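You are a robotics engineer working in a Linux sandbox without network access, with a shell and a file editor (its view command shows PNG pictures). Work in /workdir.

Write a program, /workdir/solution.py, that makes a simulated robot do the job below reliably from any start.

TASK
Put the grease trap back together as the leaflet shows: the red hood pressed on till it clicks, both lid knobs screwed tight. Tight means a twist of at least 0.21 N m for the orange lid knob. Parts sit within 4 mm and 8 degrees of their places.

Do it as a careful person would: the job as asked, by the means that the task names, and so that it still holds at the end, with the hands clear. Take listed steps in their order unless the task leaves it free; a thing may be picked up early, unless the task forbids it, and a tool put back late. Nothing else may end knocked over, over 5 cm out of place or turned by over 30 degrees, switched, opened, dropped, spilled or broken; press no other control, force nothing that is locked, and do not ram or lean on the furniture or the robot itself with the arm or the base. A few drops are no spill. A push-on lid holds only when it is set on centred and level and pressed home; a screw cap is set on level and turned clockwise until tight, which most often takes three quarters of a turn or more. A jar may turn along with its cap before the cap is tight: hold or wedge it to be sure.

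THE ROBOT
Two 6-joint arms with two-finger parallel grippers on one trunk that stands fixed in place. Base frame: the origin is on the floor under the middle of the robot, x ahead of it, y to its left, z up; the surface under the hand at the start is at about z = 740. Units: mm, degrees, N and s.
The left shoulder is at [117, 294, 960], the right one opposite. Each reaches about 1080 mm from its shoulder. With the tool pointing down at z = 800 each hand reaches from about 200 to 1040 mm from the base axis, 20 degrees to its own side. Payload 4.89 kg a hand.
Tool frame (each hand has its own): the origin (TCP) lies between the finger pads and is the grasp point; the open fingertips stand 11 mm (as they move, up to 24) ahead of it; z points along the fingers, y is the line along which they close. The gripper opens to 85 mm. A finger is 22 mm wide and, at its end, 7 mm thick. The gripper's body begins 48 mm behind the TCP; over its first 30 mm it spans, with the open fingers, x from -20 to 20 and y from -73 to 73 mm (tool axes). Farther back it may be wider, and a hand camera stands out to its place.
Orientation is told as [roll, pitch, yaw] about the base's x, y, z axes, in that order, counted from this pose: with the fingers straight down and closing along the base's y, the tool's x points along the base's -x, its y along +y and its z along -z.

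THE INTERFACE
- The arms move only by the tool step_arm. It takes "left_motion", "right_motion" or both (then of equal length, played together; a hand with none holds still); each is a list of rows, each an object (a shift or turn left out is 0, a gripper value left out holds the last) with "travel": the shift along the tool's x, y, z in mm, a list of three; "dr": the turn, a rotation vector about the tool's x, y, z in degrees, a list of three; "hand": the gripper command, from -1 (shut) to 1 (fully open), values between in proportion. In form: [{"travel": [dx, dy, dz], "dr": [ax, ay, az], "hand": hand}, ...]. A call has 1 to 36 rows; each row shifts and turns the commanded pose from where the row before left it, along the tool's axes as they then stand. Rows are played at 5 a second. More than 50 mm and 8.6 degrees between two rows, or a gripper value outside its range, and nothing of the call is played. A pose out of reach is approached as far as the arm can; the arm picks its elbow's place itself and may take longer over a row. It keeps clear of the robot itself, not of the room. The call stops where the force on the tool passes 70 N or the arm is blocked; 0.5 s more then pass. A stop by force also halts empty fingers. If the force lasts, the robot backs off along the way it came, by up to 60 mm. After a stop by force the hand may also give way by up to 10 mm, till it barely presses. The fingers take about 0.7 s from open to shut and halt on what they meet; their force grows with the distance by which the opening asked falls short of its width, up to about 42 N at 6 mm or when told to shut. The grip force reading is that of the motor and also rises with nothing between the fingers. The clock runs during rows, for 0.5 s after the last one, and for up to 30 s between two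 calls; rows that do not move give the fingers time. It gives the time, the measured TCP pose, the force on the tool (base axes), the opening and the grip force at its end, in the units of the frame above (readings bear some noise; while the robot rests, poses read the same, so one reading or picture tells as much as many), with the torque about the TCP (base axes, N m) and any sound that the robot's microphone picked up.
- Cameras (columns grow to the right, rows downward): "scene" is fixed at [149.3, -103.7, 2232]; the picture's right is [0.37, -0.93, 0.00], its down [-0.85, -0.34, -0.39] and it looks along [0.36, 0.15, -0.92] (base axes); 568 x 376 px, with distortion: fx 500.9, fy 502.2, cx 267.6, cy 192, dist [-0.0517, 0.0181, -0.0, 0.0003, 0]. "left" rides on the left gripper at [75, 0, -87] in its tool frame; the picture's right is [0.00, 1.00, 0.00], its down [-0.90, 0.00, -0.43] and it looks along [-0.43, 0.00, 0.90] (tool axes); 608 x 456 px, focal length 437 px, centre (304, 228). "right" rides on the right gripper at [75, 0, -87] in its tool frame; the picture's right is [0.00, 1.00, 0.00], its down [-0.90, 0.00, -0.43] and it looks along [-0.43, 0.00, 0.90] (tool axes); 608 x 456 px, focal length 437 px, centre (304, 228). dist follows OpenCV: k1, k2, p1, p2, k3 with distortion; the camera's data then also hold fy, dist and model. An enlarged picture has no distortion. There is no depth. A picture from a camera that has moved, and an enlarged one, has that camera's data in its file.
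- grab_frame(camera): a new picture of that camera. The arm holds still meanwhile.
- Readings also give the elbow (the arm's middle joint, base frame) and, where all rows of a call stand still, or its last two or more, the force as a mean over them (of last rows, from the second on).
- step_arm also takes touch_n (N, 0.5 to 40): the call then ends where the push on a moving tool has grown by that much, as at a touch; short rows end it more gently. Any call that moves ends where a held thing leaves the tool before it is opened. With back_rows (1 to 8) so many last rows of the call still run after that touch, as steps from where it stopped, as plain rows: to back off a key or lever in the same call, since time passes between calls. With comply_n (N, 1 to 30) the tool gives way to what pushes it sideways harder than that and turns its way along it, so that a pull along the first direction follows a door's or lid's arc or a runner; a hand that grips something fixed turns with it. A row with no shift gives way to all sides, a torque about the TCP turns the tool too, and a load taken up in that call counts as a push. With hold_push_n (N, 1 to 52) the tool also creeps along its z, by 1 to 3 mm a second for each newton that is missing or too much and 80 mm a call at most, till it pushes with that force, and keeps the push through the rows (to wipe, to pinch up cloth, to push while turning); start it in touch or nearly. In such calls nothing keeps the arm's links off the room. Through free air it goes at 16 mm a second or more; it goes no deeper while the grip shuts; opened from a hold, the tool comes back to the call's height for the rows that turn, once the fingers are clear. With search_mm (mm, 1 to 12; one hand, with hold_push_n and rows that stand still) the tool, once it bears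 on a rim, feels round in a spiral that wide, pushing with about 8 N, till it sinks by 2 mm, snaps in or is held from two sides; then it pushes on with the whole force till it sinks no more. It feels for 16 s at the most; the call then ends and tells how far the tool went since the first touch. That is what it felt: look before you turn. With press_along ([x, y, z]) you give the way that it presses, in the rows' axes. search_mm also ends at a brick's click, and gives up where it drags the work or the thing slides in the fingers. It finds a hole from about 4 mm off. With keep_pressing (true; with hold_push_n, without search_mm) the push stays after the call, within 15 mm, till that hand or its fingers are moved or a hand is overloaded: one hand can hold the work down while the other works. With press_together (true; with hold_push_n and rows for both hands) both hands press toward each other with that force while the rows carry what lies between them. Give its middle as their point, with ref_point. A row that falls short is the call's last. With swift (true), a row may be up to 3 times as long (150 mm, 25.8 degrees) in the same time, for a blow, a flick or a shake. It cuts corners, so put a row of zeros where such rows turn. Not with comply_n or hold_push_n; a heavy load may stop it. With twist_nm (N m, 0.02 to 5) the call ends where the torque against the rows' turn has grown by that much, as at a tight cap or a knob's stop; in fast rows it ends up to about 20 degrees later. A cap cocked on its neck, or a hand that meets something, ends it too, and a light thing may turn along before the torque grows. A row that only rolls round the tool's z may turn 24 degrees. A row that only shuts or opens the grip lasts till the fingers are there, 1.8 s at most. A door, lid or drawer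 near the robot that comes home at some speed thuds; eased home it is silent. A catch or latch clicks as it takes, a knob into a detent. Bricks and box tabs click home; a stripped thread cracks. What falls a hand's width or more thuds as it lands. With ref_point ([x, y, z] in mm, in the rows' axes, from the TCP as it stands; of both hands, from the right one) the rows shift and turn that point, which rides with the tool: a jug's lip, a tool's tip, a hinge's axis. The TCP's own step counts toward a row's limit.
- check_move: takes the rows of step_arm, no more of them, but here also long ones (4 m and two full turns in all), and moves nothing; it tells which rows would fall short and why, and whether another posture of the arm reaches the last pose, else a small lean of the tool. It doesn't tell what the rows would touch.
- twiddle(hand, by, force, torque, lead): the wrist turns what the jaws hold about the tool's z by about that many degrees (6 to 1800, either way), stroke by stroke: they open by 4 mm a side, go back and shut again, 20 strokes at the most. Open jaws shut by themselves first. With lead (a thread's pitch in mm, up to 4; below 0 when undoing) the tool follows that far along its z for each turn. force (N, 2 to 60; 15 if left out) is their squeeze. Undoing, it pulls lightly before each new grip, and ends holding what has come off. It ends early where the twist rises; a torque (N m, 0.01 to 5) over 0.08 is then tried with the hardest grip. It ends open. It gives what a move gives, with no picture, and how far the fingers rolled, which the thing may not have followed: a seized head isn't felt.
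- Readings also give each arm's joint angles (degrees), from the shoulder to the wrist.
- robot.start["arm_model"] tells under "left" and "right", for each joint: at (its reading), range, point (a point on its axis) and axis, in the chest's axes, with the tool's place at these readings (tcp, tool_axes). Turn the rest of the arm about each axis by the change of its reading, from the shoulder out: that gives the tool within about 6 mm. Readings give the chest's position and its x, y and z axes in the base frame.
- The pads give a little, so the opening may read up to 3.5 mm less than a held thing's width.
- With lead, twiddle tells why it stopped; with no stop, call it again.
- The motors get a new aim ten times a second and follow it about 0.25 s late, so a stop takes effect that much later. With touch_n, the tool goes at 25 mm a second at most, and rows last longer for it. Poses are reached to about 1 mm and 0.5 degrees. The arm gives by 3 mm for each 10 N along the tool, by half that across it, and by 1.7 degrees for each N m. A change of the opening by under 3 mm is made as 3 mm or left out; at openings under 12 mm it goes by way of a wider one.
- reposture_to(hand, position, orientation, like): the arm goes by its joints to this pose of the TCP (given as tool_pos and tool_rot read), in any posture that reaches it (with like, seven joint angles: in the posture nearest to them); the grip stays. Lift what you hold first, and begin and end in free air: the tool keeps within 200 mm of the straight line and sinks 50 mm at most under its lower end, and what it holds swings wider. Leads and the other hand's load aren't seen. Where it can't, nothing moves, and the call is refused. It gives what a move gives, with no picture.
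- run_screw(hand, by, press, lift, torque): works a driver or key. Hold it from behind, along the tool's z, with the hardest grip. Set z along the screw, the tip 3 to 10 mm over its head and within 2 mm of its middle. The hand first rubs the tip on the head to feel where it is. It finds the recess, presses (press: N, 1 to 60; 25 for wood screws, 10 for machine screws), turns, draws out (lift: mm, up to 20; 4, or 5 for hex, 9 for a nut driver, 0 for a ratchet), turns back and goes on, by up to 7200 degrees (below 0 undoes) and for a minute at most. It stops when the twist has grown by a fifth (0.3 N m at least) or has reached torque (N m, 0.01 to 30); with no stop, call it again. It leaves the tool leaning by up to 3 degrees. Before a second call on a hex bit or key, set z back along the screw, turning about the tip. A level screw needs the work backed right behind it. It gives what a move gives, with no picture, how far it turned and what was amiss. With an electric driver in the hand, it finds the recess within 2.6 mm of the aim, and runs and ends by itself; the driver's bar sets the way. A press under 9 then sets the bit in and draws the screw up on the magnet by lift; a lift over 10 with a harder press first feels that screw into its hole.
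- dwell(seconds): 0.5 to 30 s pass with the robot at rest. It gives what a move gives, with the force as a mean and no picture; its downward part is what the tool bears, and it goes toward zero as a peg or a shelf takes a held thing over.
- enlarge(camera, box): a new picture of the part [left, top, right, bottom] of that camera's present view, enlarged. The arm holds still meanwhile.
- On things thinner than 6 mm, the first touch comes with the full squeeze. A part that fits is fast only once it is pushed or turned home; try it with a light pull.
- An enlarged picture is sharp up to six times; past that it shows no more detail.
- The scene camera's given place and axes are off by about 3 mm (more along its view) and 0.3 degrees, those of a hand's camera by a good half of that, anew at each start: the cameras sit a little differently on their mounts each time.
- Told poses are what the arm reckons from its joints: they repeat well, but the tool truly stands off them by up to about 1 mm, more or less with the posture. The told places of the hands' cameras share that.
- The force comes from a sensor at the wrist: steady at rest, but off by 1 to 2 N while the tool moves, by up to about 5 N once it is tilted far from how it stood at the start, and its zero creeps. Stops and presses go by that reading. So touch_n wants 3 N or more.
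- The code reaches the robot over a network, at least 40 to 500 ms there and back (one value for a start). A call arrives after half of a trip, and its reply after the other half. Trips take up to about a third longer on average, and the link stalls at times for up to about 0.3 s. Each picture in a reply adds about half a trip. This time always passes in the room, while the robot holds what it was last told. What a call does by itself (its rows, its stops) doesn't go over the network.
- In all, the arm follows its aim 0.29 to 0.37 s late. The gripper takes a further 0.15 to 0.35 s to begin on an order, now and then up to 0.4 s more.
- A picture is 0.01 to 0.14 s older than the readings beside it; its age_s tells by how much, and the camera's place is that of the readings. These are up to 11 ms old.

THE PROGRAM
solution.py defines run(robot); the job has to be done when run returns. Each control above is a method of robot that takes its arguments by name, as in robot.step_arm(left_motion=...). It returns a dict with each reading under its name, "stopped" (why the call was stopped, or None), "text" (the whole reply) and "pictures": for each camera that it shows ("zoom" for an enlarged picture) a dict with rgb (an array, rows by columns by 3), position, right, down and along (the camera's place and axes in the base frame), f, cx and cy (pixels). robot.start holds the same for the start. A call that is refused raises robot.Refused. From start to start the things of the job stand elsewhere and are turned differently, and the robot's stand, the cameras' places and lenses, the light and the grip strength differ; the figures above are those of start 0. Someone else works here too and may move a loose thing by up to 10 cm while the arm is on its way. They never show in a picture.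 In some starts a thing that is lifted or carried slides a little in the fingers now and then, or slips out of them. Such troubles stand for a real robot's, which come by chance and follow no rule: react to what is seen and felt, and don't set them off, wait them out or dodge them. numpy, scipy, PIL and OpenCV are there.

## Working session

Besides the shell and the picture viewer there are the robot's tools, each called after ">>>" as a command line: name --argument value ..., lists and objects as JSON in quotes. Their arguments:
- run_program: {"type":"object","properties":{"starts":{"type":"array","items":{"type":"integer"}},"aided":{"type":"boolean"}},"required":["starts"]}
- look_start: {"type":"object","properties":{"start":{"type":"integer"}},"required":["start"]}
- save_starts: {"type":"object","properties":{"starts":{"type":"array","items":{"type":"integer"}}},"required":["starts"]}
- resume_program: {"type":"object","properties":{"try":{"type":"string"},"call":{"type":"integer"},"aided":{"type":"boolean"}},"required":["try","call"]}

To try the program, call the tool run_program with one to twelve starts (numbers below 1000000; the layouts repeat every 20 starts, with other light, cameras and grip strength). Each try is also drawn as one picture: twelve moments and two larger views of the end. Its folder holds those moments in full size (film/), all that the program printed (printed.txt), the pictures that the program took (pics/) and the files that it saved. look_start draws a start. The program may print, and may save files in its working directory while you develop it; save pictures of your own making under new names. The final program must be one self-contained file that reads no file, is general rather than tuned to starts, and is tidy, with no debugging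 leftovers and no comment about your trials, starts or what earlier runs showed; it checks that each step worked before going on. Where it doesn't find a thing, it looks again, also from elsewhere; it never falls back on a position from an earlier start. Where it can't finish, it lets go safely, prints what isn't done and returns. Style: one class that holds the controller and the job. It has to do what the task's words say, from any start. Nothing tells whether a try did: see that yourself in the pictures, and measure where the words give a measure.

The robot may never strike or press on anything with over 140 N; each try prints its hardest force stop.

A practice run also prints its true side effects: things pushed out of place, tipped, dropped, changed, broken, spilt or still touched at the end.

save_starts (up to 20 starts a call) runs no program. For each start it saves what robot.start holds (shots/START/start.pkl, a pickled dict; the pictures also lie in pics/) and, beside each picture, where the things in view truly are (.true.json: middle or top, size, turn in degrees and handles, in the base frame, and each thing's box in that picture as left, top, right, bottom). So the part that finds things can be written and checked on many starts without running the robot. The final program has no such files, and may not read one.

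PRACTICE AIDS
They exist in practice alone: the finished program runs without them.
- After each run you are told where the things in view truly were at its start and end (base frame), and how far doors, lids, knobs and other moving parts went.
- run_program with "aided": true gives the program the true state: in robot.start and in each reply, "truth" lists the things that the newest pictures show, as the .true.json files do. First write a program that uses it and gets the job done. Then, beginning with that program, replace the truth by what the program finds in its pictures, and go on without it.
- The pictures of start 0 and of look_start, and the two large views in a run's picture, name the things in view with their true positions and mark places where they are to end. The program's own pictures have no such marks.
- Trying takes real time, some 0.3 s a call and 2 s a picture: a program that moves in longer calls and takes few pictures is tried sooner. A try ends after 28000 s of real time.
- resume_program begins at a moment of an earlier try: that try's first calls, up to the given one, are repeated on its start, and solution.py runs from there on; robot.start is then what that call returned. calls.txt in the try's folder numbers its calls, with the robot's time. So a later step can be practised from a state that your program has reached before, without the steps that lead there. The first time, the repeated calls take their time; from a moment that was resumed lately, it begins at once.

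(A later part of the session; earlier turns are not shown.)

View /workdir/tmp/sc0.png

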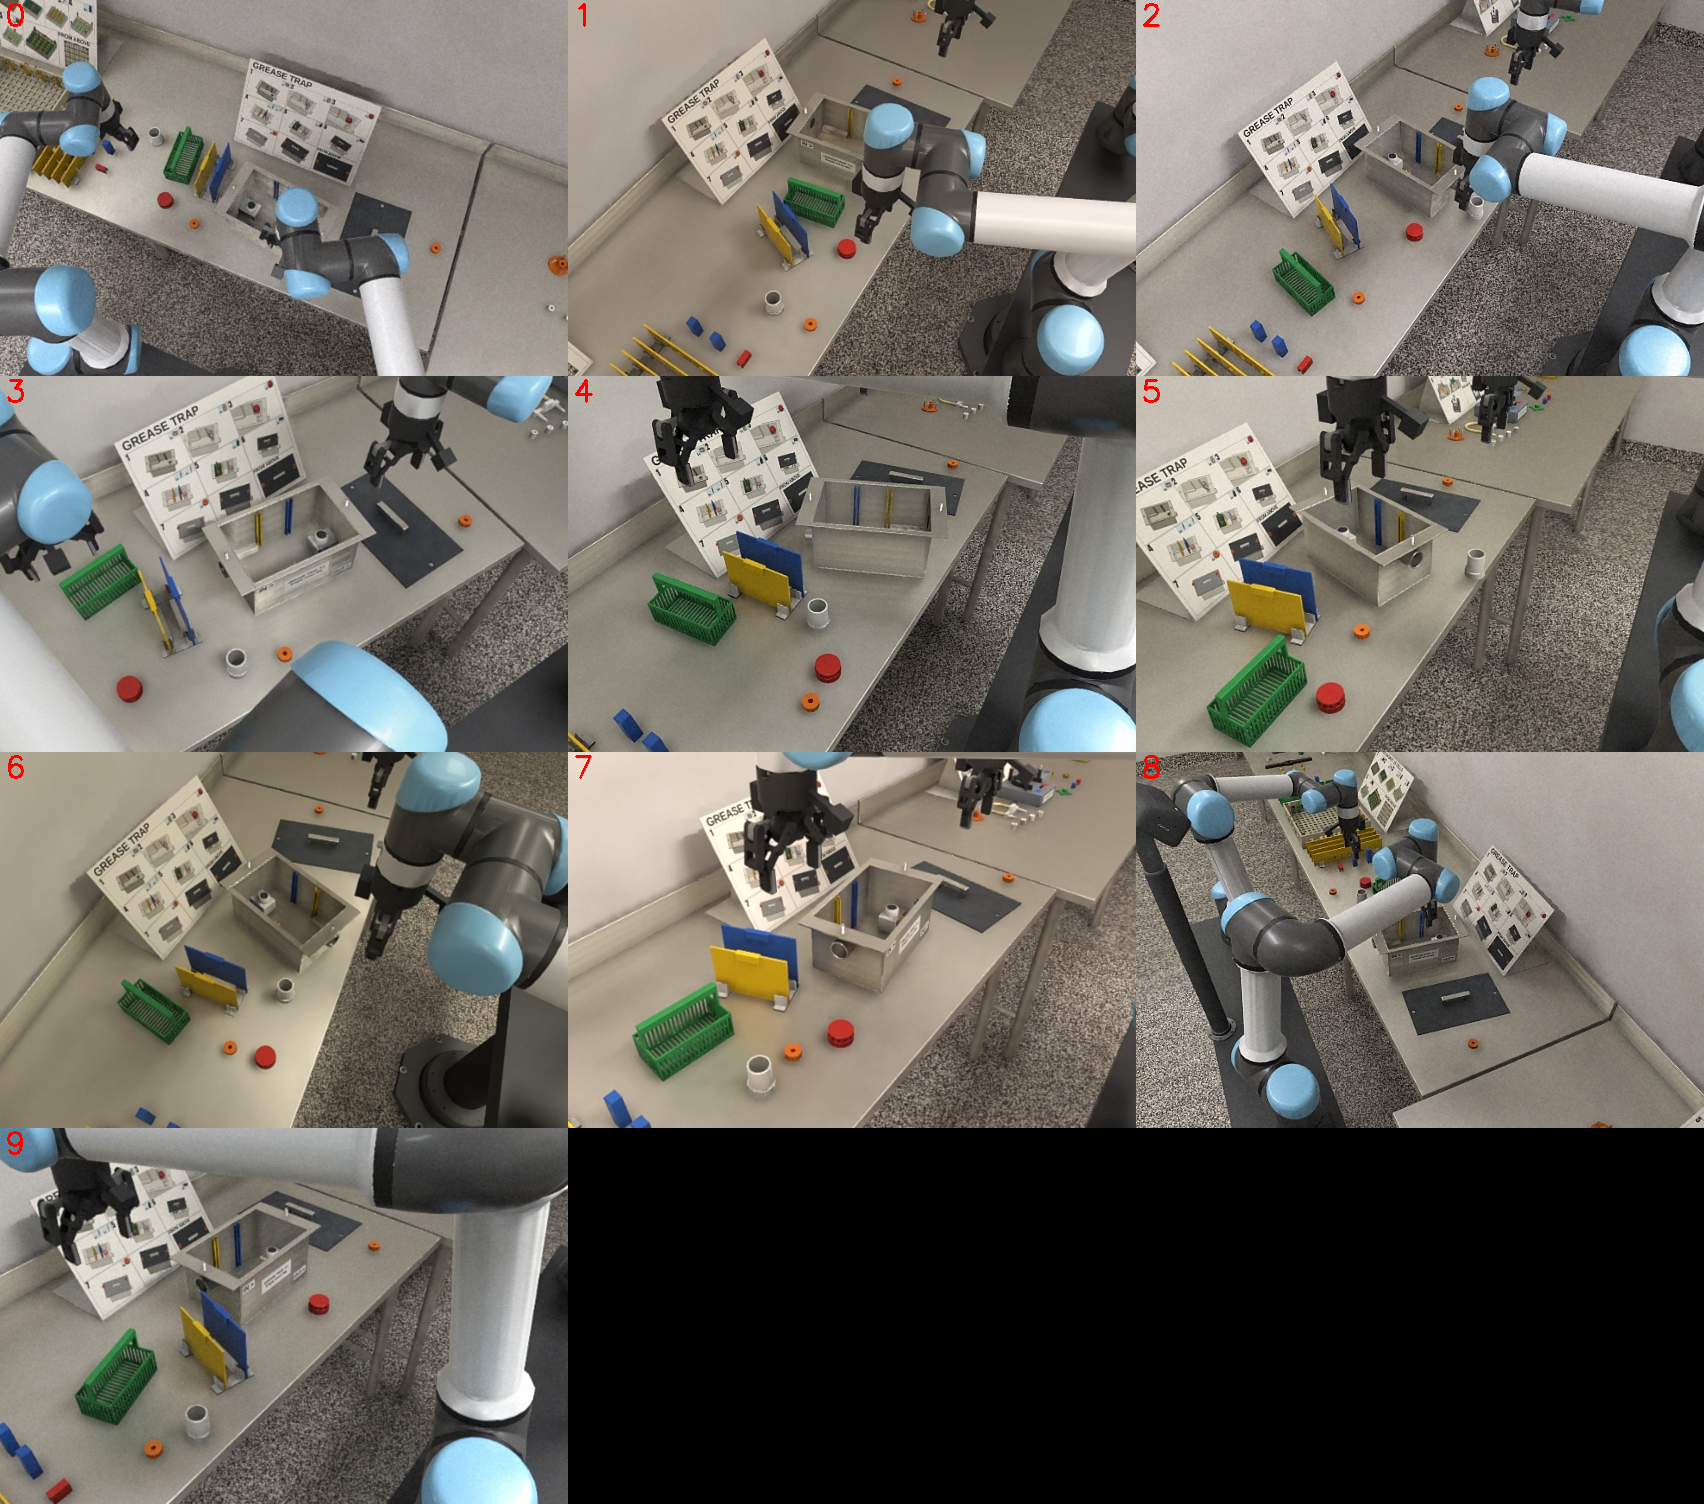

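View /workdir/tmp/sc1.png

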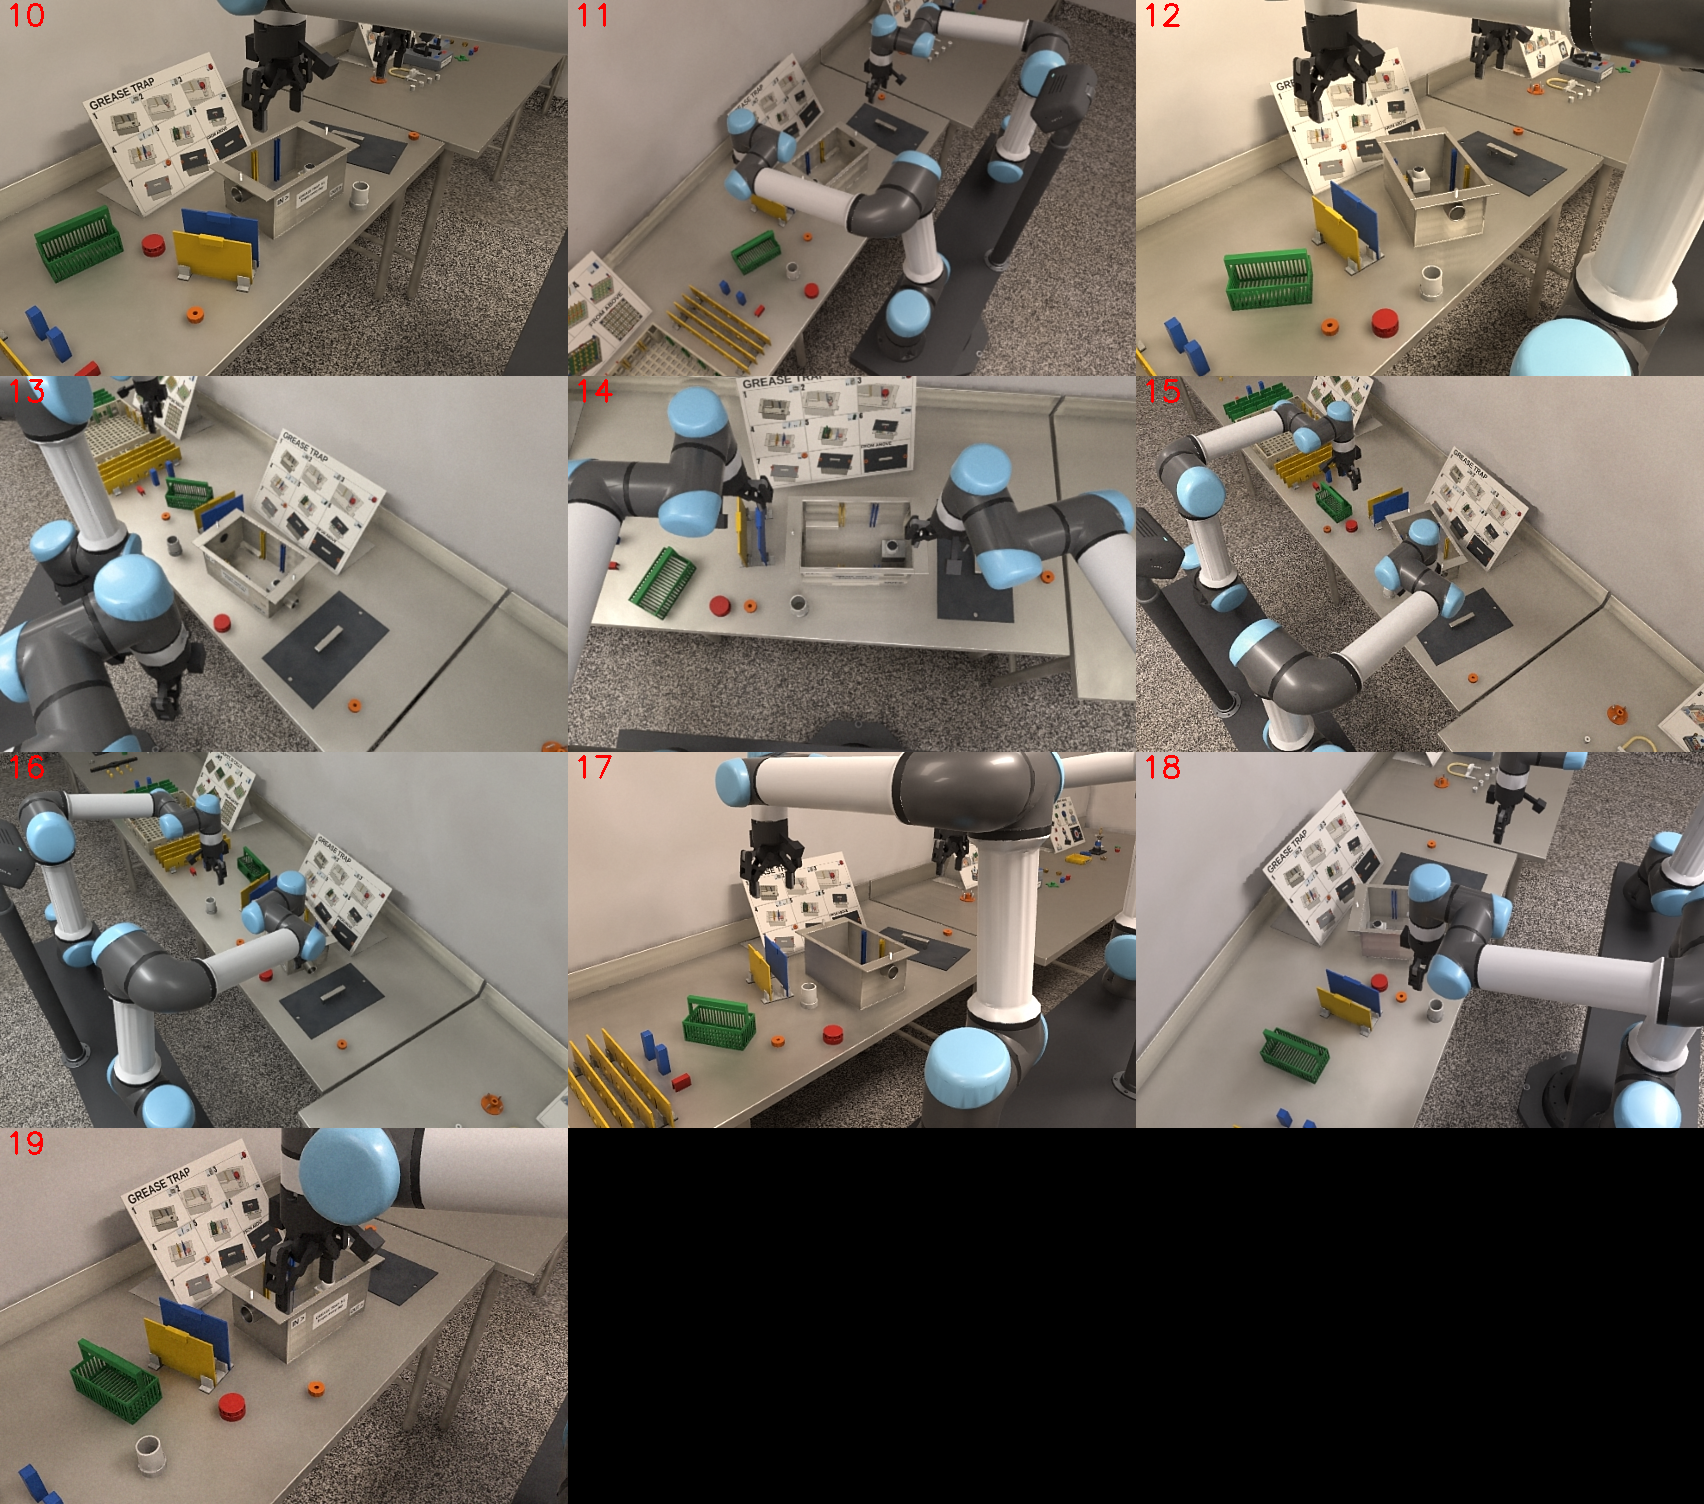

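```bash
cd /workdir; python3 -c "
import json,pickle,numpy as np
for i in range(20):
    d=json.load(open(f'shots/{i}/pics/000_scene.true.json'))
    s=pickle.load(open(f'shots/{i}/start.pkl','rb'))
    print(i, s['left_tool_pos'], s['right_tool_pos'], s['pictures']['scene']['position'])
    o=[]
    for t in d['things']:
        if any(k in t['name'] for k in ['trap','weir','baffle','strainer','standpipe','hood','lid knob']):
            o.append('%s %s y%d'%(t['name'].split()[-1], [int(x) for x in t['centre']], t['yaw']))
    print('   ', '; '.join(o))
    if i in(1,2): print([(t['name'],t['size']) for t in d['things']])
"
```

```text
0 [591.0, 513.1, 1066.6] [473.8, -29.0, 1112.3] [ 149.3 -103.7 2232. ]
    trap [641, 68, 817] y83; plate [709, 337, 800] y-87; baffle [712, 287, 809] y-87; basket [733, 433, 792] y96; standpipe [768, 555, 769] y116; lid [684, -225, 759] y1; hood [580, 427, 753] y165; knob [544, 308, 748] y-120; knob [755, -416, 748] y-174; stand [710, 312, 756] y-87
1 [485.9, 421.1, 1069.1] [579.5, -146.0, 1114.4] [ 260.6  952.2 1916. ]
    trap [759, 53, 817] y-174; plate [764, 432, 800] y-113; baffle [744, 386, 809] y-113; basket [747, 270, 792] y-81; standpipe [666, 578, 769] y-176; lid [720, -180, 759] y0; hood [597, 342, 753] y87; knob [563, 572, 748] y-91; knob [792, -333, 748] y84; stand [754, 409, 756] y-113
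[('steel grease trap', [324.0, 190.0, 155.0]), ('yellow weir plate', [12.0, 160.0, 109.0]), ('blue baffle', [12.0, 160.0, 127.0]), ('green strainer basket', [80.0, 154.0, 104.0]), ('white standpipe', [47.0, 47.0, 58.0]), ('grey trap lid', [324.0, 190.0, 38.0]), ('red pipe hood', [50.0, 50.0, 26.0]), ('orange lid knob', [32.0, 32.0, 17.0]), ('orange lid knob', [32.0, 32.0, 17.0]), ('baffle stand', [90.0, 152.0, 32.0])]
2 [529.2, 271.0, 1039.9] [613.8, -156.9, 1094.0] [ 233.4 1004.5 1892.8]
    trap [813, 75, 817] y-6; plate [892, 393, 800] y-116; baffle [870, 348, 809] y-116; basket [843, 562, 792] y-101; standpipe [591, 83, 769] y177; lid [741, -160, 759] y1; hood [699, 250, 753] y115; knob [704, 510, 748] y45; knob [878, -325, 748] y-29
[('steel grease trap', [324.0, 190.0, 155.0]), ('yellow weir plate', [12.0, 160.0, 109.0]), ('blue baffle', [12.0, 160.0, 127.0]), ('green strainer basket', [80.0, 154.0, 104.0]), ('white standpipe', [47.0, 47.0, 58.0]), ('grey trap lid', [324.0, 190.0, 38.0]), ('red pipe hood', [50.0, 50.0, 26.0]), ('orange lid knob', [32.0, 32.0, 17.0]), ('orange lid knob', [32.0, 32.0, 17.0])]
3 [648.4, 428.8, 1102.1] [542.2, -142.8, 1074.6] [ 127.4  383.7 1734. ]
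    trap [656, 6, 817] y-93; plate [667, 327, 800] y-96; baffle [662, 278, 809] y-96; basket [819, 398, 792] y-169; standpipe [493, 232, 769] y-81; lid [623, -279, 759] y3; hood [564, 443, 753] y-17; knob [464, 134, 748] y-139; knob [526, -441, 748] y-107; stand [664, 302, 756] y-96
4 [648.8, 336.8, 1110.7] [686.7, -249.7, 1035.1] [ 171.7  721.9 1451.3]
    trap [538, -3, 817] y25; plate [656, 276, 800] y-86; baffle [660, 227, 809] y-86; basket [739, 391, 792] y98; standpipe [515, 260, 769] y116; lid [592, -301, 759] y13; hood [434, 345, 753] y19; knob [421, 420, 748] y6; knob [515, -478, 748] y150; stand [658, 251, 756] y-86
5 [568.8, 367.3, 1129.8] [547.9, -118.6, 1045.4] [ 210.5  893.4 1449.1]
    trap [754, 91, 817] y-16; plate [805, 376, 800] y-78; baffle [815, 327, 809] y-78; basket [696, 526, 792] y1; standpipe [519, -5, 769] y164; lid [795, -233, 759] y4; hood [594, 463, 753] y176; knob [637, 296, 748] y-153; knob [767, -382, 748] y38
6 [521.9, 204.0, 1134.0] [623.0, -262.6, 1052.3] [ 545.3  615.7 1664.2]
    trap [753, -11, 817] y-23; plate [849, 272, 800] y-91; baffle [848, 222, 809] y-91; basket [952, 364, 792] y-102; standpipe [679, 189, 769] y114; lid [762, -360, 759] y9; hood [660, 358, 753] y-20; knob [746, 370, 748] y114; knob [828, -519, 748] y24
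7 [625.1, 482.0, 1100.9] [559.9, 17.2, 1051.6] [ 196.2  928.7 1439.7]
    trap [694, 157, 817] y-82; plate [789, 446, 800] y-69; baffle [807, 400, 809] y-69; basket [792, 611, 792] y-5; standpipe [620, 590, 769] y32; lid [672, -170, 759] y-8; hood [584, 420, 753] y-134; knob [622, 508, 748] y60; knob [577, -334, 748] y16; stand [798, 423, 756] y-69
8 [514.2, 419.6, 1036.9] [554.3, -85.0, 1109.4] [   51.2 -1079.9  2060.3]
    trap [633, 105, 817] y-7; plate [723, 378, 800] y-93; baffle [721, 328, 809] y-93; basket [697, 469, 792] y-87; standpipe [556, 468, 769] y68; lid [653, -161, 759] y-8; hood [612, 575, 753] y-34; knob [465, 575, 748] y128; knob [621, -338, 748] y-178; stand [722, 353, 756] y-93
9 [651.3, 457.4, 1105.4] [545.7, -128.6, 1114.9] [  61.3  789.4 1509.7]
    trap [726, 45, 817] y-89; plate [616, 313, 800] y-104; baffle [603, 265, 809] y-104; basket [704, 465, 792] y-161; standpipe [511, 437, 769] y132; lid [825, -299, 759] y-179; hood [544, 5, 753] y-119; knob [542, 519, 748] y137; knob [570, -299, 748] y-99; stand [609, 289, 756] y-104
10 [601.1, 240.2, 1111.2] [654.1, -270.9, 1026.0] [ 183.4  776.4 1441.8]
    trap [750, 19, 817] y-96; plate [697, 326, 800] y-64; baffle [718, 281, 809] y-64; basket [968, 464, 792] y-11; standpipe [598, -82, 769] y-180; lid [778, -320, 759] y11; hood [866, 349, 753] y78; knob [653, 422, 748] y93; knob [638, -486, 748] y77; stand [708, 303, 756] y-64
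11 [660.0, 335.6, 1066.1] [523.6, -197.4, 1102.7] [ -72.8  992.4 2313.2]
    trap [615, -26, 817] y81; plate [710, 248, 800] y-88; baffle [712, 198, 809] y-88; basket [638, 413, 792] y-22; standpipe [487, 402, 769] y21; lid [558, -369, 759] y0; hood [397, 421, 753] y-137; knob [530, 254, 748] y-48; knob [671, -531, 748] y132; stand [711, 223, 756] y-88
12 [539.9, 303.5, 1125.6] [583.7, -219.2, 1034.3] [  -8.1  753.5 1438. ]
    trap [576, 11, 817] y-31; plate [622, 275, 800] y-96; baffle [616, 225, 809] y-96; basket [631, 438, 792] y-41; standpipe [394, 230, 769] y139; lid [571, -307, 759] y175; hood [403, 352, 753] y15; knob [473, 425, 748] y-141; knob [619, -484, 748] y-112; stand [619, 250, 756] y-96
13 [207.5, 919.0, 1031.1] [471.5, 49.4, 1081.3] [ 629.3 -178.7 1692.6]
    trap [553, 521, 817] y-38; plate [404, 752, 800] y-50; baffle [436, 714, 809] y-50; basket [287, 860, 792] y-98; standpipe [279, 621, 769] y6; lid [770, 308, 759] y46; hood [472, 352, 753] y28; knob [215, 771, 748] y-138; knob [830, 137, 748] y28
14 [594.4, 293.0, 1068.9] [551.4, -100.3, 1037.6] [ 208.4   77.7 1899.4]
    trap [626, 58, 817] y-87; plate [648, 339, 800] y-82; baffle [655, 290, 809] y-82; basket [508, 525, 792] y66; standpipe [474, 185, 769] y107; lid [633, -248, 759] y0; hood [464, 380, 753] y-7; knob [469, 306, 748] y-68; knob [593, -431, 748] y39; stand [652, 314, 756] y-82
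15 [612.5, 350.8, 1087.4] [533.6, -172.3, 1063.7] [  -4.3 -813.  2278.4]
    trap [785, 123, 817] y77; plate [811, 419, 800] y-97; baffle [805, 370, 809] y-97; basket [649, 571, 792] y-177; standpipe [584, 73, 769] y-133; lid [714, -186, 759] y-7; hood [650, 434, 753] y27; knob [561, 479, 748] y96; knob [608, -370, 748] y-73; stand [808, 394, 756] y-97
16 [564.6, 274.7, 1035.0] [570.8, -177.2, 1026.2] [ -38.1 -997.3 2133.2]
    trap [769, 74, 817] y-98; plate [777, 356, 800] y-75; baffle [790, 308, 809] y-75; basket [876, 527, 792] y-1; standpipe [603, 415, 769] y-54; lid [741, -215, 759] y1; hood [601, -4, 753] y-64; knob [605, 184, 748] y56; knob [649, -384, 748] y108; stand [784, 332, 756] y-75
17 [614.5, 348.0, 1118.1] [550.7, -227.5, 1058.0] [-239.8  966.1 1461.4]
    trap [672, 33, 817] y-5; plate [821, 259, 800] y-105; baffle [808, 211, 809] y-105; basket [703, 465, 792] y122; standpipe [667, 209, 769] y101; lid [702, -293, 759] y10; hood [507, 269, 753] y-75; knob [579, 383, 748] y-116; knob [685, -459, 748] y103; stand [815, 235, 756] y-105
18 [574.1, 274.4, 1025.7] [524.6, -196.0, 1089.8] [ 367.6  904.8 1952.3]
    trap [731, -15, 817] y17; plate [779, 319, 800] y-95; baffle [774, 269, 809] y-95; basket [849, 474, 792] y-92; standpipe [557, 214, 769] y179; lid [734, -285, 759] y1; hood [741, 178, 753] y73; knob [664, 199, 748] y140; knob [805, -450, 748] y164; stand [776, 294, 756] y-95
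19 [495.1, 372.9, 1068.4] [629.0, -118.0, 1055.8] [ 177.8  817.5 1457.7]
    trap [702, 101, 817] y-96; plate [771, 394, 800] y-79; baffle [781, 345, 809] y-79; basket [825, 513, 792] y97; standpipe [647, 573, 769] y-4; lid [710, -190, 759] y-2; hood [629, 399, 753] y-132; knob [539, 261, 748] y163; knob [791, -344, 748] y155; stand [776, 370, 756] y-79
```

```bash
cd /workdir; cat > base.py <<'EOF'
import numpy as np, pickle, cv2
from scipy.spatial.transform import Rotation as Rot
R0=np.diag([-1.,1,-1])
def rpy2R(r): return Rot.from_euler('xyz',r,degrees=True).as_matrix()@R0
class B:
    def __init__(s,robot):
        s.r=robot; s.last=robot.start; s.n=0
        s.cmd={h:s.pose(h) for h in('left','right')}
    def pose(s,h): return np.array(s.last[h+'_tool_pos'],float), rpy2R(s.last[h+'_tool_rot'])
    def rows(s,h,p,R,step=45,ang=8,hand=None):
        p0,Ra=s.pose(h)
        rv=Rot.from_matrix(Ra.T@R).as_rotvec(degrees=True)
        n=int(max(1,np.ceil(np.linalg.norm(p-p0)/step),np.ceil(np.linalg.norm(rv)/ang)))
        out=[];Rc=Ra
        for i in range(n):
            d={'travel':[float(x) for x in Rc.T@(p-p0)/n],'dr':[float(x) for x in rv/n]}
            if hand is not None: d['hand']=hand
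            out.append(d); Rc=Rc@Rot.from_rotvec(rv/n,degrees=True).as_matrix()
        return out
    def go(s,h,p,rpy,step=45,hand=None,**k):
        p=np.array(p,float)
        rows=s.rows(h,p,rpy2R(rpy),step,hand=hand)
        s.last=s.r.step_arm(**{h+'_motion':rows},**k)
        print(h,'go',p.round(1),rpy,'->',s.last[h+'_tool_pos'],s.last[h+'_tool_rot'],s.last['stopped'],s.last[h+'_force'],s.last[h+'_grip_width'],s.last[h+'_joint angles'],list(s.last.get('pictures',{})))
        return s.last
    def save(s,name,pic):
        pickle.dump(pic,open(name+'.pkl','wb'))
    def shot(s,h,name):
        o=s.r.grab_frame(camera=h); s.save(name,o['pictures'][h]); return o['pictures'][h]
    def zoom(s,h,box,name):
        o=s.r.enlarge(camera=h,box=box); s.save(name,o['pictures']['zoom']); return o['pictures']['zoom']
EOF
cat base.py > solution.py; cat >> solution.py <<'EOF'
def run(robot):
    b=B(robot)
    print(robot.start.get('truth'))
    o=b.go('right',[640,40,1100],[0,-25,0])
    print(o['text'])
    b.shot('right','leaf')
    b.zoom('right',[104,150,504,450],'leafz')
    b.go('right',[700,40,1080],[0,-25,0])
    b.shot('right','leaf2')
    b.zoom('scene',[230,50,390,190],'leafs')
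EOF
```

```text
(no output)
```

>>> run_program --starts '[0]' --aided true

```text
start 0: the program ran to its end; ended at 5 s after 6 calls; force stops 0; side effects: none; picture: runs/003_start0/film.png
truly, at the start (base frame, mm): steel grease trap middle [641.0, 68.0, 817.0], turned 83.0 degrees; yellow weir plate middle [709.0, 337.0, 800.0], turned -87.0 degrees; blue baffle middle [712.0, 287.0, 809.0], turned -87.0 degrees; green strainer basket middle [733.0, 433.0, 792.0], turned 96.0 degrees; white standpipe middle [768.0, 555.0, 769.0], turned 116.0 degrees; grey trap lid middle [684.0, -225.0, 759.0], turned 1.0 degrees; red pipe hood middle [580.0, 427.0, 753.0], turned 165.0 degrees; orange lid knob middle [544.0, 308.0, 748.0], turned -120.0 degrees; orange lid knob middle [755.0, -416.0, 748.0], turned -174.0 degrees; blue stacking post middle [670.0, 680.0, 775.0], turned -90.0 degrees; red clip middle [600.0, 675.0, 752.0], turned -90.0 degrees; blue stacking post middle [740.0, 680.0, 775.0], turned -90.0 degrees; yellow divider middle [665.0, 746.0, 776.0], turned 0.0 degrees; baffle stand middle [710.0, 312.0, 756.0], turned -87.0 degrees; yellow divider middle [665.0, 782.0, 776.0], turned 0.0 degrees; yellow divider middle [665.0, 818.0, 776.0], turned 0.0 degrees
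truly, at the end (base frame, mm): steel grease trap middle [641.0, 68.0, 817.0], turned 83.0 degrees; yellow weir plate middle [709.0, 337.0, 800.0], turned -87.0 degrees; blue baffle middle [712.0, 287.0, 809.0], turned -87.0 degrees; green strainer basket middle [733.0, 433.0, 792.0], turned 96.0 degrees; white standpipe middle [768.0, 555.0, 769.0], turned 116.0 degrees; grey trap lid middle [684.0, -225.0, 759.0], turned 1.0 degrees; red pipe hood middle [580.0, 427.0, 753.0], turned 165.0 degrees; orange lid knob middle [544.0, 308.0, 748.0], turned -120.0 degrees; orange lid knob middle [755.0, -416.0, 748.0], turned -174.0 degrees; blue stacking post middle [670.0, 680.0, 775.0], turned -90.0 degrees; red clip middle [600.0, 675.0, 752.0], turned -90.0 degrees; leaflet middle [956.0, 102.0, 873.0], turned -92.0 degrees; blue stacking post middle [740.0, 680.0, 775.0], turned -90.0 degrees; yellow divider middle [665.0, 746.0, 776.0], turned 0.0 degrees; baffle stand middle [710.0, 312.0, 756.0], turned -87.0 degrees; yellow divider middle [665.0, 782.0, 776.0], turned 0.0 degrees
': 'red pipe hood', 'centre': [580.0, 427.0, 753.0], 'size': [50.0, 50.0, 26.0], 'yaw': 165.0, 'tilt': 0, 'foot_top_z': [740.0, 766.0]}, {'name': 'orange lid knob', 'centre': [544.0, 308.0, 748.0], 'size': [32.0, 32.0, 17.0], 'yaw': -120.0, 'tilt': 0, 'foot_top_z': [740.0, 757.0]}, {'name': 'orange lid knob', 'centre': [755.0, -416.0, 748.0], 'size': [32.0, 32.0, 17.0], 'yaw': -174.0, 'tilt': 0, 'foot_top_z': [740.0, 757.0]}, {'name': 'blue stacking post', 'centre': [670.0, 680.0, 775.0], 'size': [20.0, 20.0, 70.0], 'yaw': -90.0, 'tilt': 0, 'foot_top_z': [740.0, 810.0]}, {'name': 'red clip', 'centre': [600.0, 675.0, 752.0], 'size': [36.0, 15.0, 24.0], 'yaw': -90.0, 'tilt': 0, 'foot_top_z':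 [740.0, 764.0]}, {'name': 'blue stacking post', 'centre': [740.0, 680.0, 775.0], 'size': [20.0, 20.0, 70.0], 'yaw': -90.0, 'tilt': 0, 'foot_top_z': [740.0, 810.0]}, {'name': 'yellow divider', 'centre': [665.0, 746.0, 776.0], 'size': [334.0, 4.0, 60.0], 'yaw': 0.0, 'tilt': 0, 'foot_top_z': [746.0, 806.0]}, {'name': 'baffle stand', 'centre': [710.0, 312.0, 756.0], 'size': [90.0, 152.0, 32.0], 'yaw': -87.0, 'tilt': 0, 'foot_top_z': [740.0, 772.0]}, {'name': 'yellow divider', 'centre': [665.0, 782.0, 776.0], 'size': [334.0, 4.0, 60.0], 'yaw': 0.0, 'tilt': 0, 'foot_top_z': [746.0, 806.0]}, {'name': 'yellow divider', 'centre': [665.0, 818.0, 776.0], 'size': [334.0, 4.0, 60.0], 'yaw': 0.0, 'tilt': 0, 'foot_top_z': [746.0, 806.0]}]
right go [ 640.   40. 1100.] [0, -25, 0] -> [639.8, 40.3, 1100.1] [0.0, -25.0, -0.1] None [-0.3, -0.4, -0.4] 85.3 [32.3, 23.6, 0.0, 76.1, 121.2, 103.0, 29.9] []
time_s: 2.1
left_tool_pos: [590.9, 513.1, 1066.6]
left_tool_rot: [0.0, 0.0, 0.0]
left_force: [-0.5, -0.3, -0.1]
left_wrist_torque: [0.05, -0.08, -0.01]
left_grip_width: 85.3
left_grip_force: 0.0
left_joint angles: [-24.3, 5.0, 0.0, 95.9, 101.0, 90.0, -24.3]
left_elbow: [97.1, 429.0, 1383.0]
right_tool_pos: [639.8, 40.3, 1100.1]
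right_tool_rot: [0.0, -25.0, -0.1]
right_force: [-0.3, -0.4, -0.4]
right_wrist_torque: [0.08, -0.08, 0.02]
right_grip_width: 85.3
right_grip_force: 0.0
right_joint angles: [32.3, 23.6, 0.0, 76.1, 121.2, 103.0, 29.9]
right_elbow: [200.0, -323.1, 1349.2]
right joints allow a turn about the tool's z of: [140.0, -200.0]
chest position: [0.2, 0.1, 959.9]
chest axes: [[1.0, 0.0, 0.0], [0.0, 1.0, 0.0], [0.0, 0.0, 1.0]]
right go [ 700.   40. 1080.] [0, -25, 0] -> [700.5, 39.8, 1080.1] [0.1, -24.9, -0.1] None [-1.0, 0.1, -0.7] 85.3 [29.6, 30.5, 0.0, 68.9, 121.4, 102.0, 27.4] []
```

```bash
cd /workdir; ls -R runs/003_start0 | head -50; cat runs/003_start0/calls.txt
```

```text
runs/003_start0:
calls.txt
film
film.png
leaf.pkl
leaf2.pkl
leafs.pkl
leafz.pkl
pics
printed.txt
solution.py

runs/003_start0/film:
00_0s.png
01_0s.png
02_0s.png
03_0s.png
04_0s.png
05_0s.png
06_5s.png
07_5s.png
08_5s.png
09_5s.png
10_5s.png
11_5s.png

runs/003_start0/pics:
000_left.json
000_left.png
000_right.json
000_right.png
000_scene.json
000_scene.png
002_right.json
002_right.png
003_zoom.json
003_zoom.png
005_right.json
005_right.png
006_zoom.json
006_zoom.png
1 2.1 s step_arm
2 2.3 s grab_frame
3 2.6 s enlarge
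4 4.0 s step_arm
5 4.1 s grab_frame
6 4.4 s enlarge
```

View /workdir/runs/003_start0/pics/002_right.png

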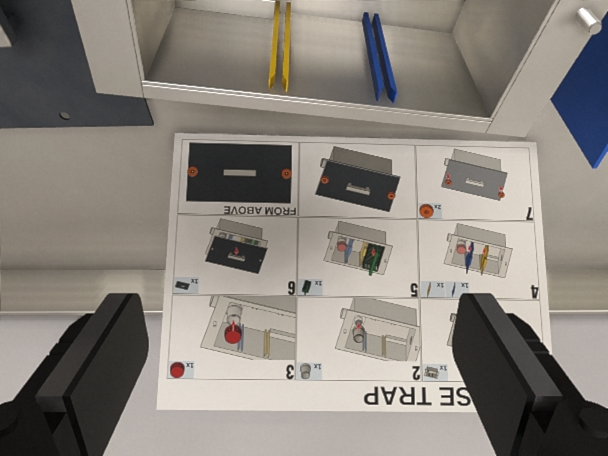

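View /workdir/runs/003_start0/pics/006_zoom.png

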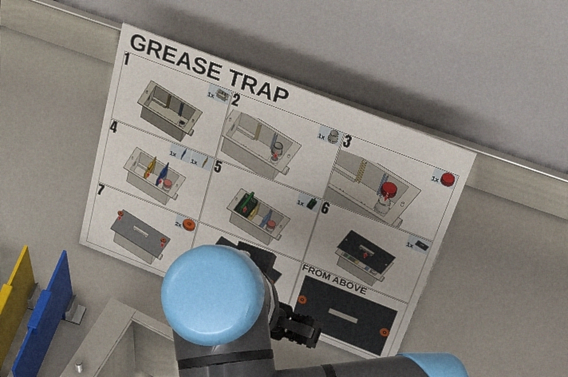

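View /workdir/runs/003_start0/film.png

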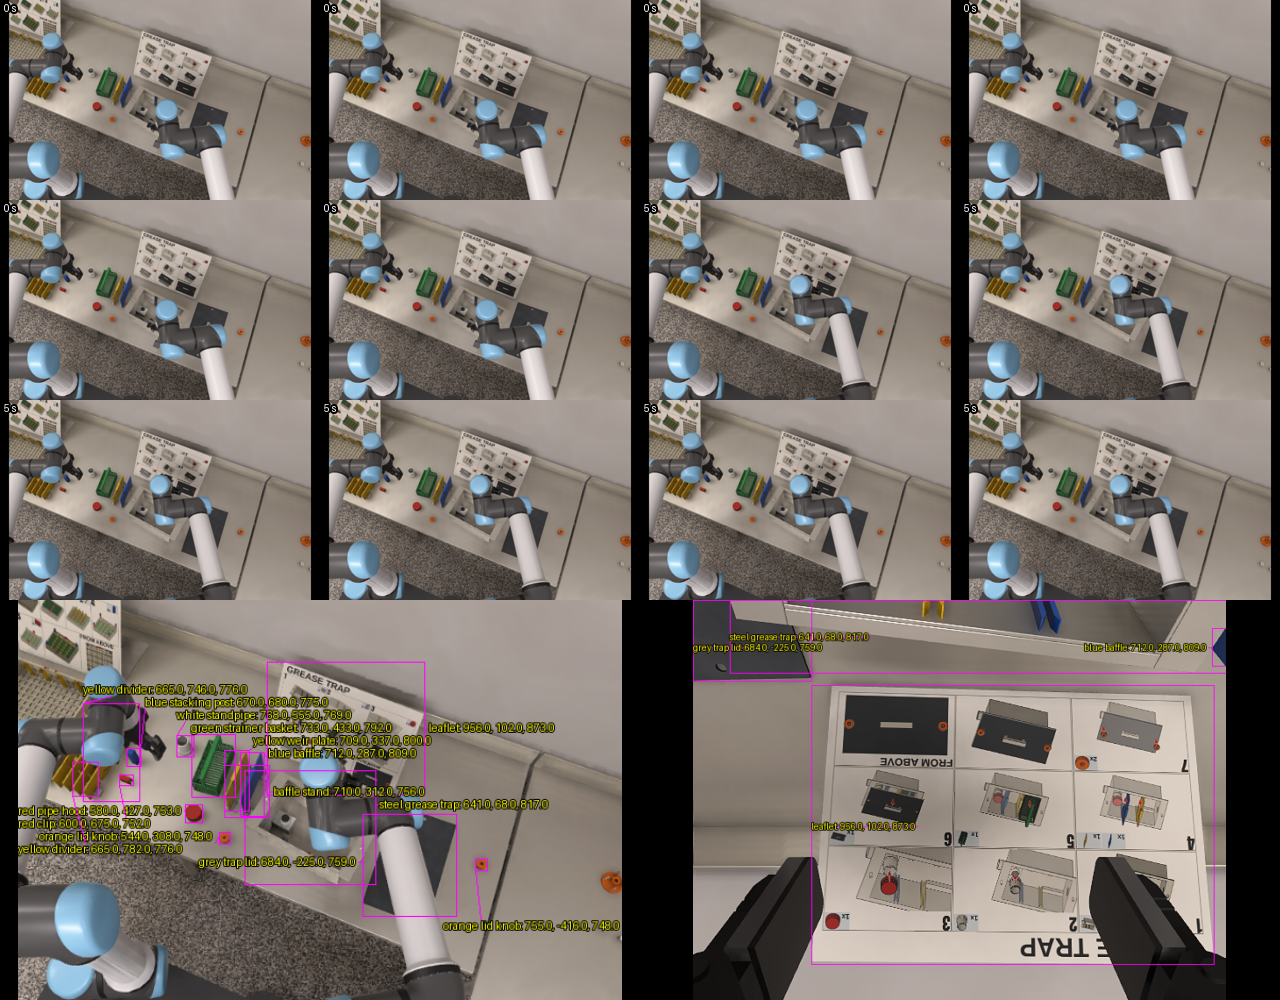

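```bash
cd /workdir; cat base.py > solution.py; cat >> solution.py <<'EOF'
def run(robot):
    b=B(robot)
    b.go('right',[720,100,1090],[0,-15,0])
    b.shot('right','leaf')
    b.go('right',[760,100,1120],[0,-15,0])
    p=b.shot('right','leaf')
    for r,(t,bt) in enumerate([(110,230),(190,310),(270,400)]):
        for c,(l,rt) in enumerate([(70,240),(220,390),(360,530)]):
            b.zoom('right',[l,t,rt,bt],f'lz{r}{c}')
    b.go('right',[641,68,1080],[0,25,0])
    b.shot('right','t0')
    b.go('right',[641,68,1050],[0,0,0])
    b.shot('right','t1')
    b.go('right',[641,68,1050],[0,0,90])
    b.shot('right','t2')
    b.go('right',[641,68,1050],[0,0,0])
    b.go('right',[641,68,1050],[0,0,-90])
    b.shot('right','t3')
    b.go('right',[641,68,1050],[0,0,-179])
    b.shot('right','t4')
EOF
```

```text
(no output)
```

>>> run_program --starts '[0]'

```text
start 0: the program ran to its end; ended at 24 s after 24 calls; force stops 0; side effects: none; picture: runs/004_start0/film.png
truly, at the start (base frame, mm): steel grease trap middle [641.0, 68.0, 817.0], turned 83.0 degrees; yellow weir plate middle [709.0, 337.0, 800.0], turned -87.0 degrees; blue baffle middle [712.0, 287.0, 809.0], turned -87.0 degrees; green strainer basket middle [733.0, 433.0, 792.0], turned 96.0 degrees; white standpipe middle [768.0, 555.0, 769.0], turned 116.0 degrees; grey trap lid middle [684.0, -225.0, 759.0], turned 1.0 degrees; red pipe hood middle [580.0, 427.0, 753.0], turned 165.0 degrees; orange lid knob middle [544.0, 308.0, 748.0], turned -120.0 degrees; orange lid knob middle [755.0, -416.0, 748.0], turned -174.0 degrees; blue stacking post middle [670.0, 680.0, 775.0], turned -90.0 degrees; red clip middle [600.0, 675.0, 752.0], turned -90.0 degrees; blue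 stacking post middle [740.0, 680.0, 775.0], turned -90.0 degrees; yellow divider middle [665.0, 746.0, 776.0], turned 0.0 degrees; baffle stand middle [710.0, 312.0, 756.0], turned -87.0 degrees; yellow divider middle [665.0, 782.0, 776.0], turned 0.0 degrees; yellow divider middle [665.0, 818.0, 776.0], turned 0.0 degrees
truly, at the end (base frame, mm): steel grease trap middle [641.0, 68.0, 817.0], turned 83.0 degrees; yellow weir plate middle [709.0, 337.0, 800.0], turned -87.0 degrees; blue baffle middle [712.0, 287.0, 809.0], turned -87.0 degrees; green strainer basket middle [733.0, 433.0, 792.0], turned 96.0 degrees; white standpipe middle [768.0, 555.0, 769.0], turned 116.0 degrees; grey trap lid middle [684.0, -225.0, 759.0], turned 1.0 degrees; red pipe hood middle [580.0, 427.0, 753.0], turned 165.0 degrees; orange lid knob middle [544.0, 308.0, 748.0], turned -120.0 degrees; orange lid knob middle [755.0, -416.0, 748.0], turned -174.0 degrees; blue stacking post middle [670.0, 680.0, 775.0], turned -90.0 degrees; red clip middle [600.0, 675.0, 752.0], turned -90.0 degrees; blue stacking post middle [740.0, 680.0, 775.0], turned -90.0 degrees; yellow divider middle [665.0, 746.0, 776.0], turned 0.0 degrees; leaflet middle [956.0, 102.0, 873.0], turned -92.0 degrees; baffle stand middle [710.0, 312.0, 756.0], turned -87.0 degrees; yellow divider middle [665.0, 782.0, 776.0], turned 0.0 degrees
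right go [ 720.  100. 1090.] [0, -15, 0] -> [719.7, 99.9, 1090.1] [0.0, -14.9, -0.2] None [-0.4, -0.5, -0.7] 85.3 [31.3, 43.5, 0.0, 41.6, 97.9, 97.8, 30.6] []
right go [ 760.  100. 1120.] [0, -15, 0] -> [759.6, 99.6, 1120.1] [0.1, -15.1, 0.3] None [-1.2, 0.3, -1.0] 85.3 [29.8, 52.6, 0.0, 20.6, 86.5, 97.3, 28.7] []
right go [ 641.   68. 1080.] [0, 25, 0] -> [700.0, 83.5, 1099.9] [0.3, 4.7, 0.0] None [-0.6, 0.1, 0.3] 85.3 [28.0, 60.2, 0.0, 3.0, 59.2, 87.6, 27.9] []
right go [ 641.   68. 1050.] [0, 0, 0] -> [640.7, 67.4, 1049.6] [0.1, 0.0, 0.0] None [-0.5, 0.4, 0.3] 85.3 [29.8, 36.8, 0.0, 54.5, 91.3, 89.9, 29.8] []
right go [ 641.   68. 1050.] [0, 0, 90] -> [641.1, 68.2, 1049.7] [0.0, 0.3, 90.0] None [-0.3, -0.1, 0.2] 85.3 [29.9, 37.0, 0.0, 54.1, 91.0, 90.2, -60.1] []
right go [ 641.   68. 1050.] [0, 0, 0] -> [640.8, 68.9, 1049.6] [0.0, 0.0, 0.0] None [-0.4, -0.3, -0.4] 85.3 [29.9, 37.0, 0.0, 54.2, 91.1, 90.0, 30.0] []
right go [ 641.   68. 1050.] [0, 0, -90] -> [641.6, 67.6, 1049.5] [-0.2, 0.0, -90.2] None [-0.3, -0.3, 0.0] 85.3 [29.8, 37.0, 0.0, 54.1, 90.9, 89.9, 120.0] []
right go [ 641.   68. 1050.] [0, 0, -179] -> [641.1, 66.5, 1049.5] [-0.2, -0.1, -145.5] None [-0.4, 0.1, 0.3] 85.3 [29.7, 36.8, 0.0, 54.5, 91.2, 89.8, 175.2] []
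```

```bash
cd /workdir; ls runs/004_start0/pics; python3 -c "
import pickle,cv2,numpy as np
L=lambda n: pickle.load(open(f'runs/004_start0/{n}.pkl','rb'))
ims=[[cv2.resize(L(f'lz{r}{c}')['rgb'][::-1,::-1,::-1],(600,430)) for c in (2,1,0)] for r in (2,1,0)]
print(L('lz00')['rgb'].shape, {k:v for k,v in L('lz00').items() if k!='rgb'})
cv2.imwrite('tmp/leaf.png',np.vstack([np.hstack(r) for r in ims]))
ims=[L(f't{i}')['rgb'][:,:,::-1] for i in range(5)]+[L('leaf')['rgb'][:,:,::-1]]
cv2.imwrite('tmp/t.png',np.vstack([np.hstack(ims[:3]),np.hstack(ims[3:])]))
"
```

```text
000_left.json
000_left.png
000_right.json
000_right.png
000_scene.json
000_scene.png
002_right.json
002_right.png
004_right.json
004_right.png
005_zoom.json
005_zoom.png
006_zoom.json
006_zoom.png
007_zoom.json
007_zoom.png
008_zoom.json
008_zoom.png
010_zoom.json
010_zoom.png
011_zoom.json
011_zoom.png
012_zoom.json
012_zoom.png
013_zoom.json
013_zoom.png
014_zoom.json
014_zoom.png
016_right.json
016_right.png
019_right.json
019_right.png
021_right.json
021_right.png
025_right.json
025_right.png
028_right.json
028_right.png
(456, 608, 3) {'position': array([ 664.9,   98.7, 1184.7]), 'right': array([-5.1e-03,  1.0e+00,  2.0e-04]), 'down': array([0.7592, 0.0038, 0.6508]), 'along': array([ 0.6508,  0.0035, -0.7592]), 'f': 1562.7, 'cx': 836.9, 'cy': 435.4, 'age_s': 0.032}
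```

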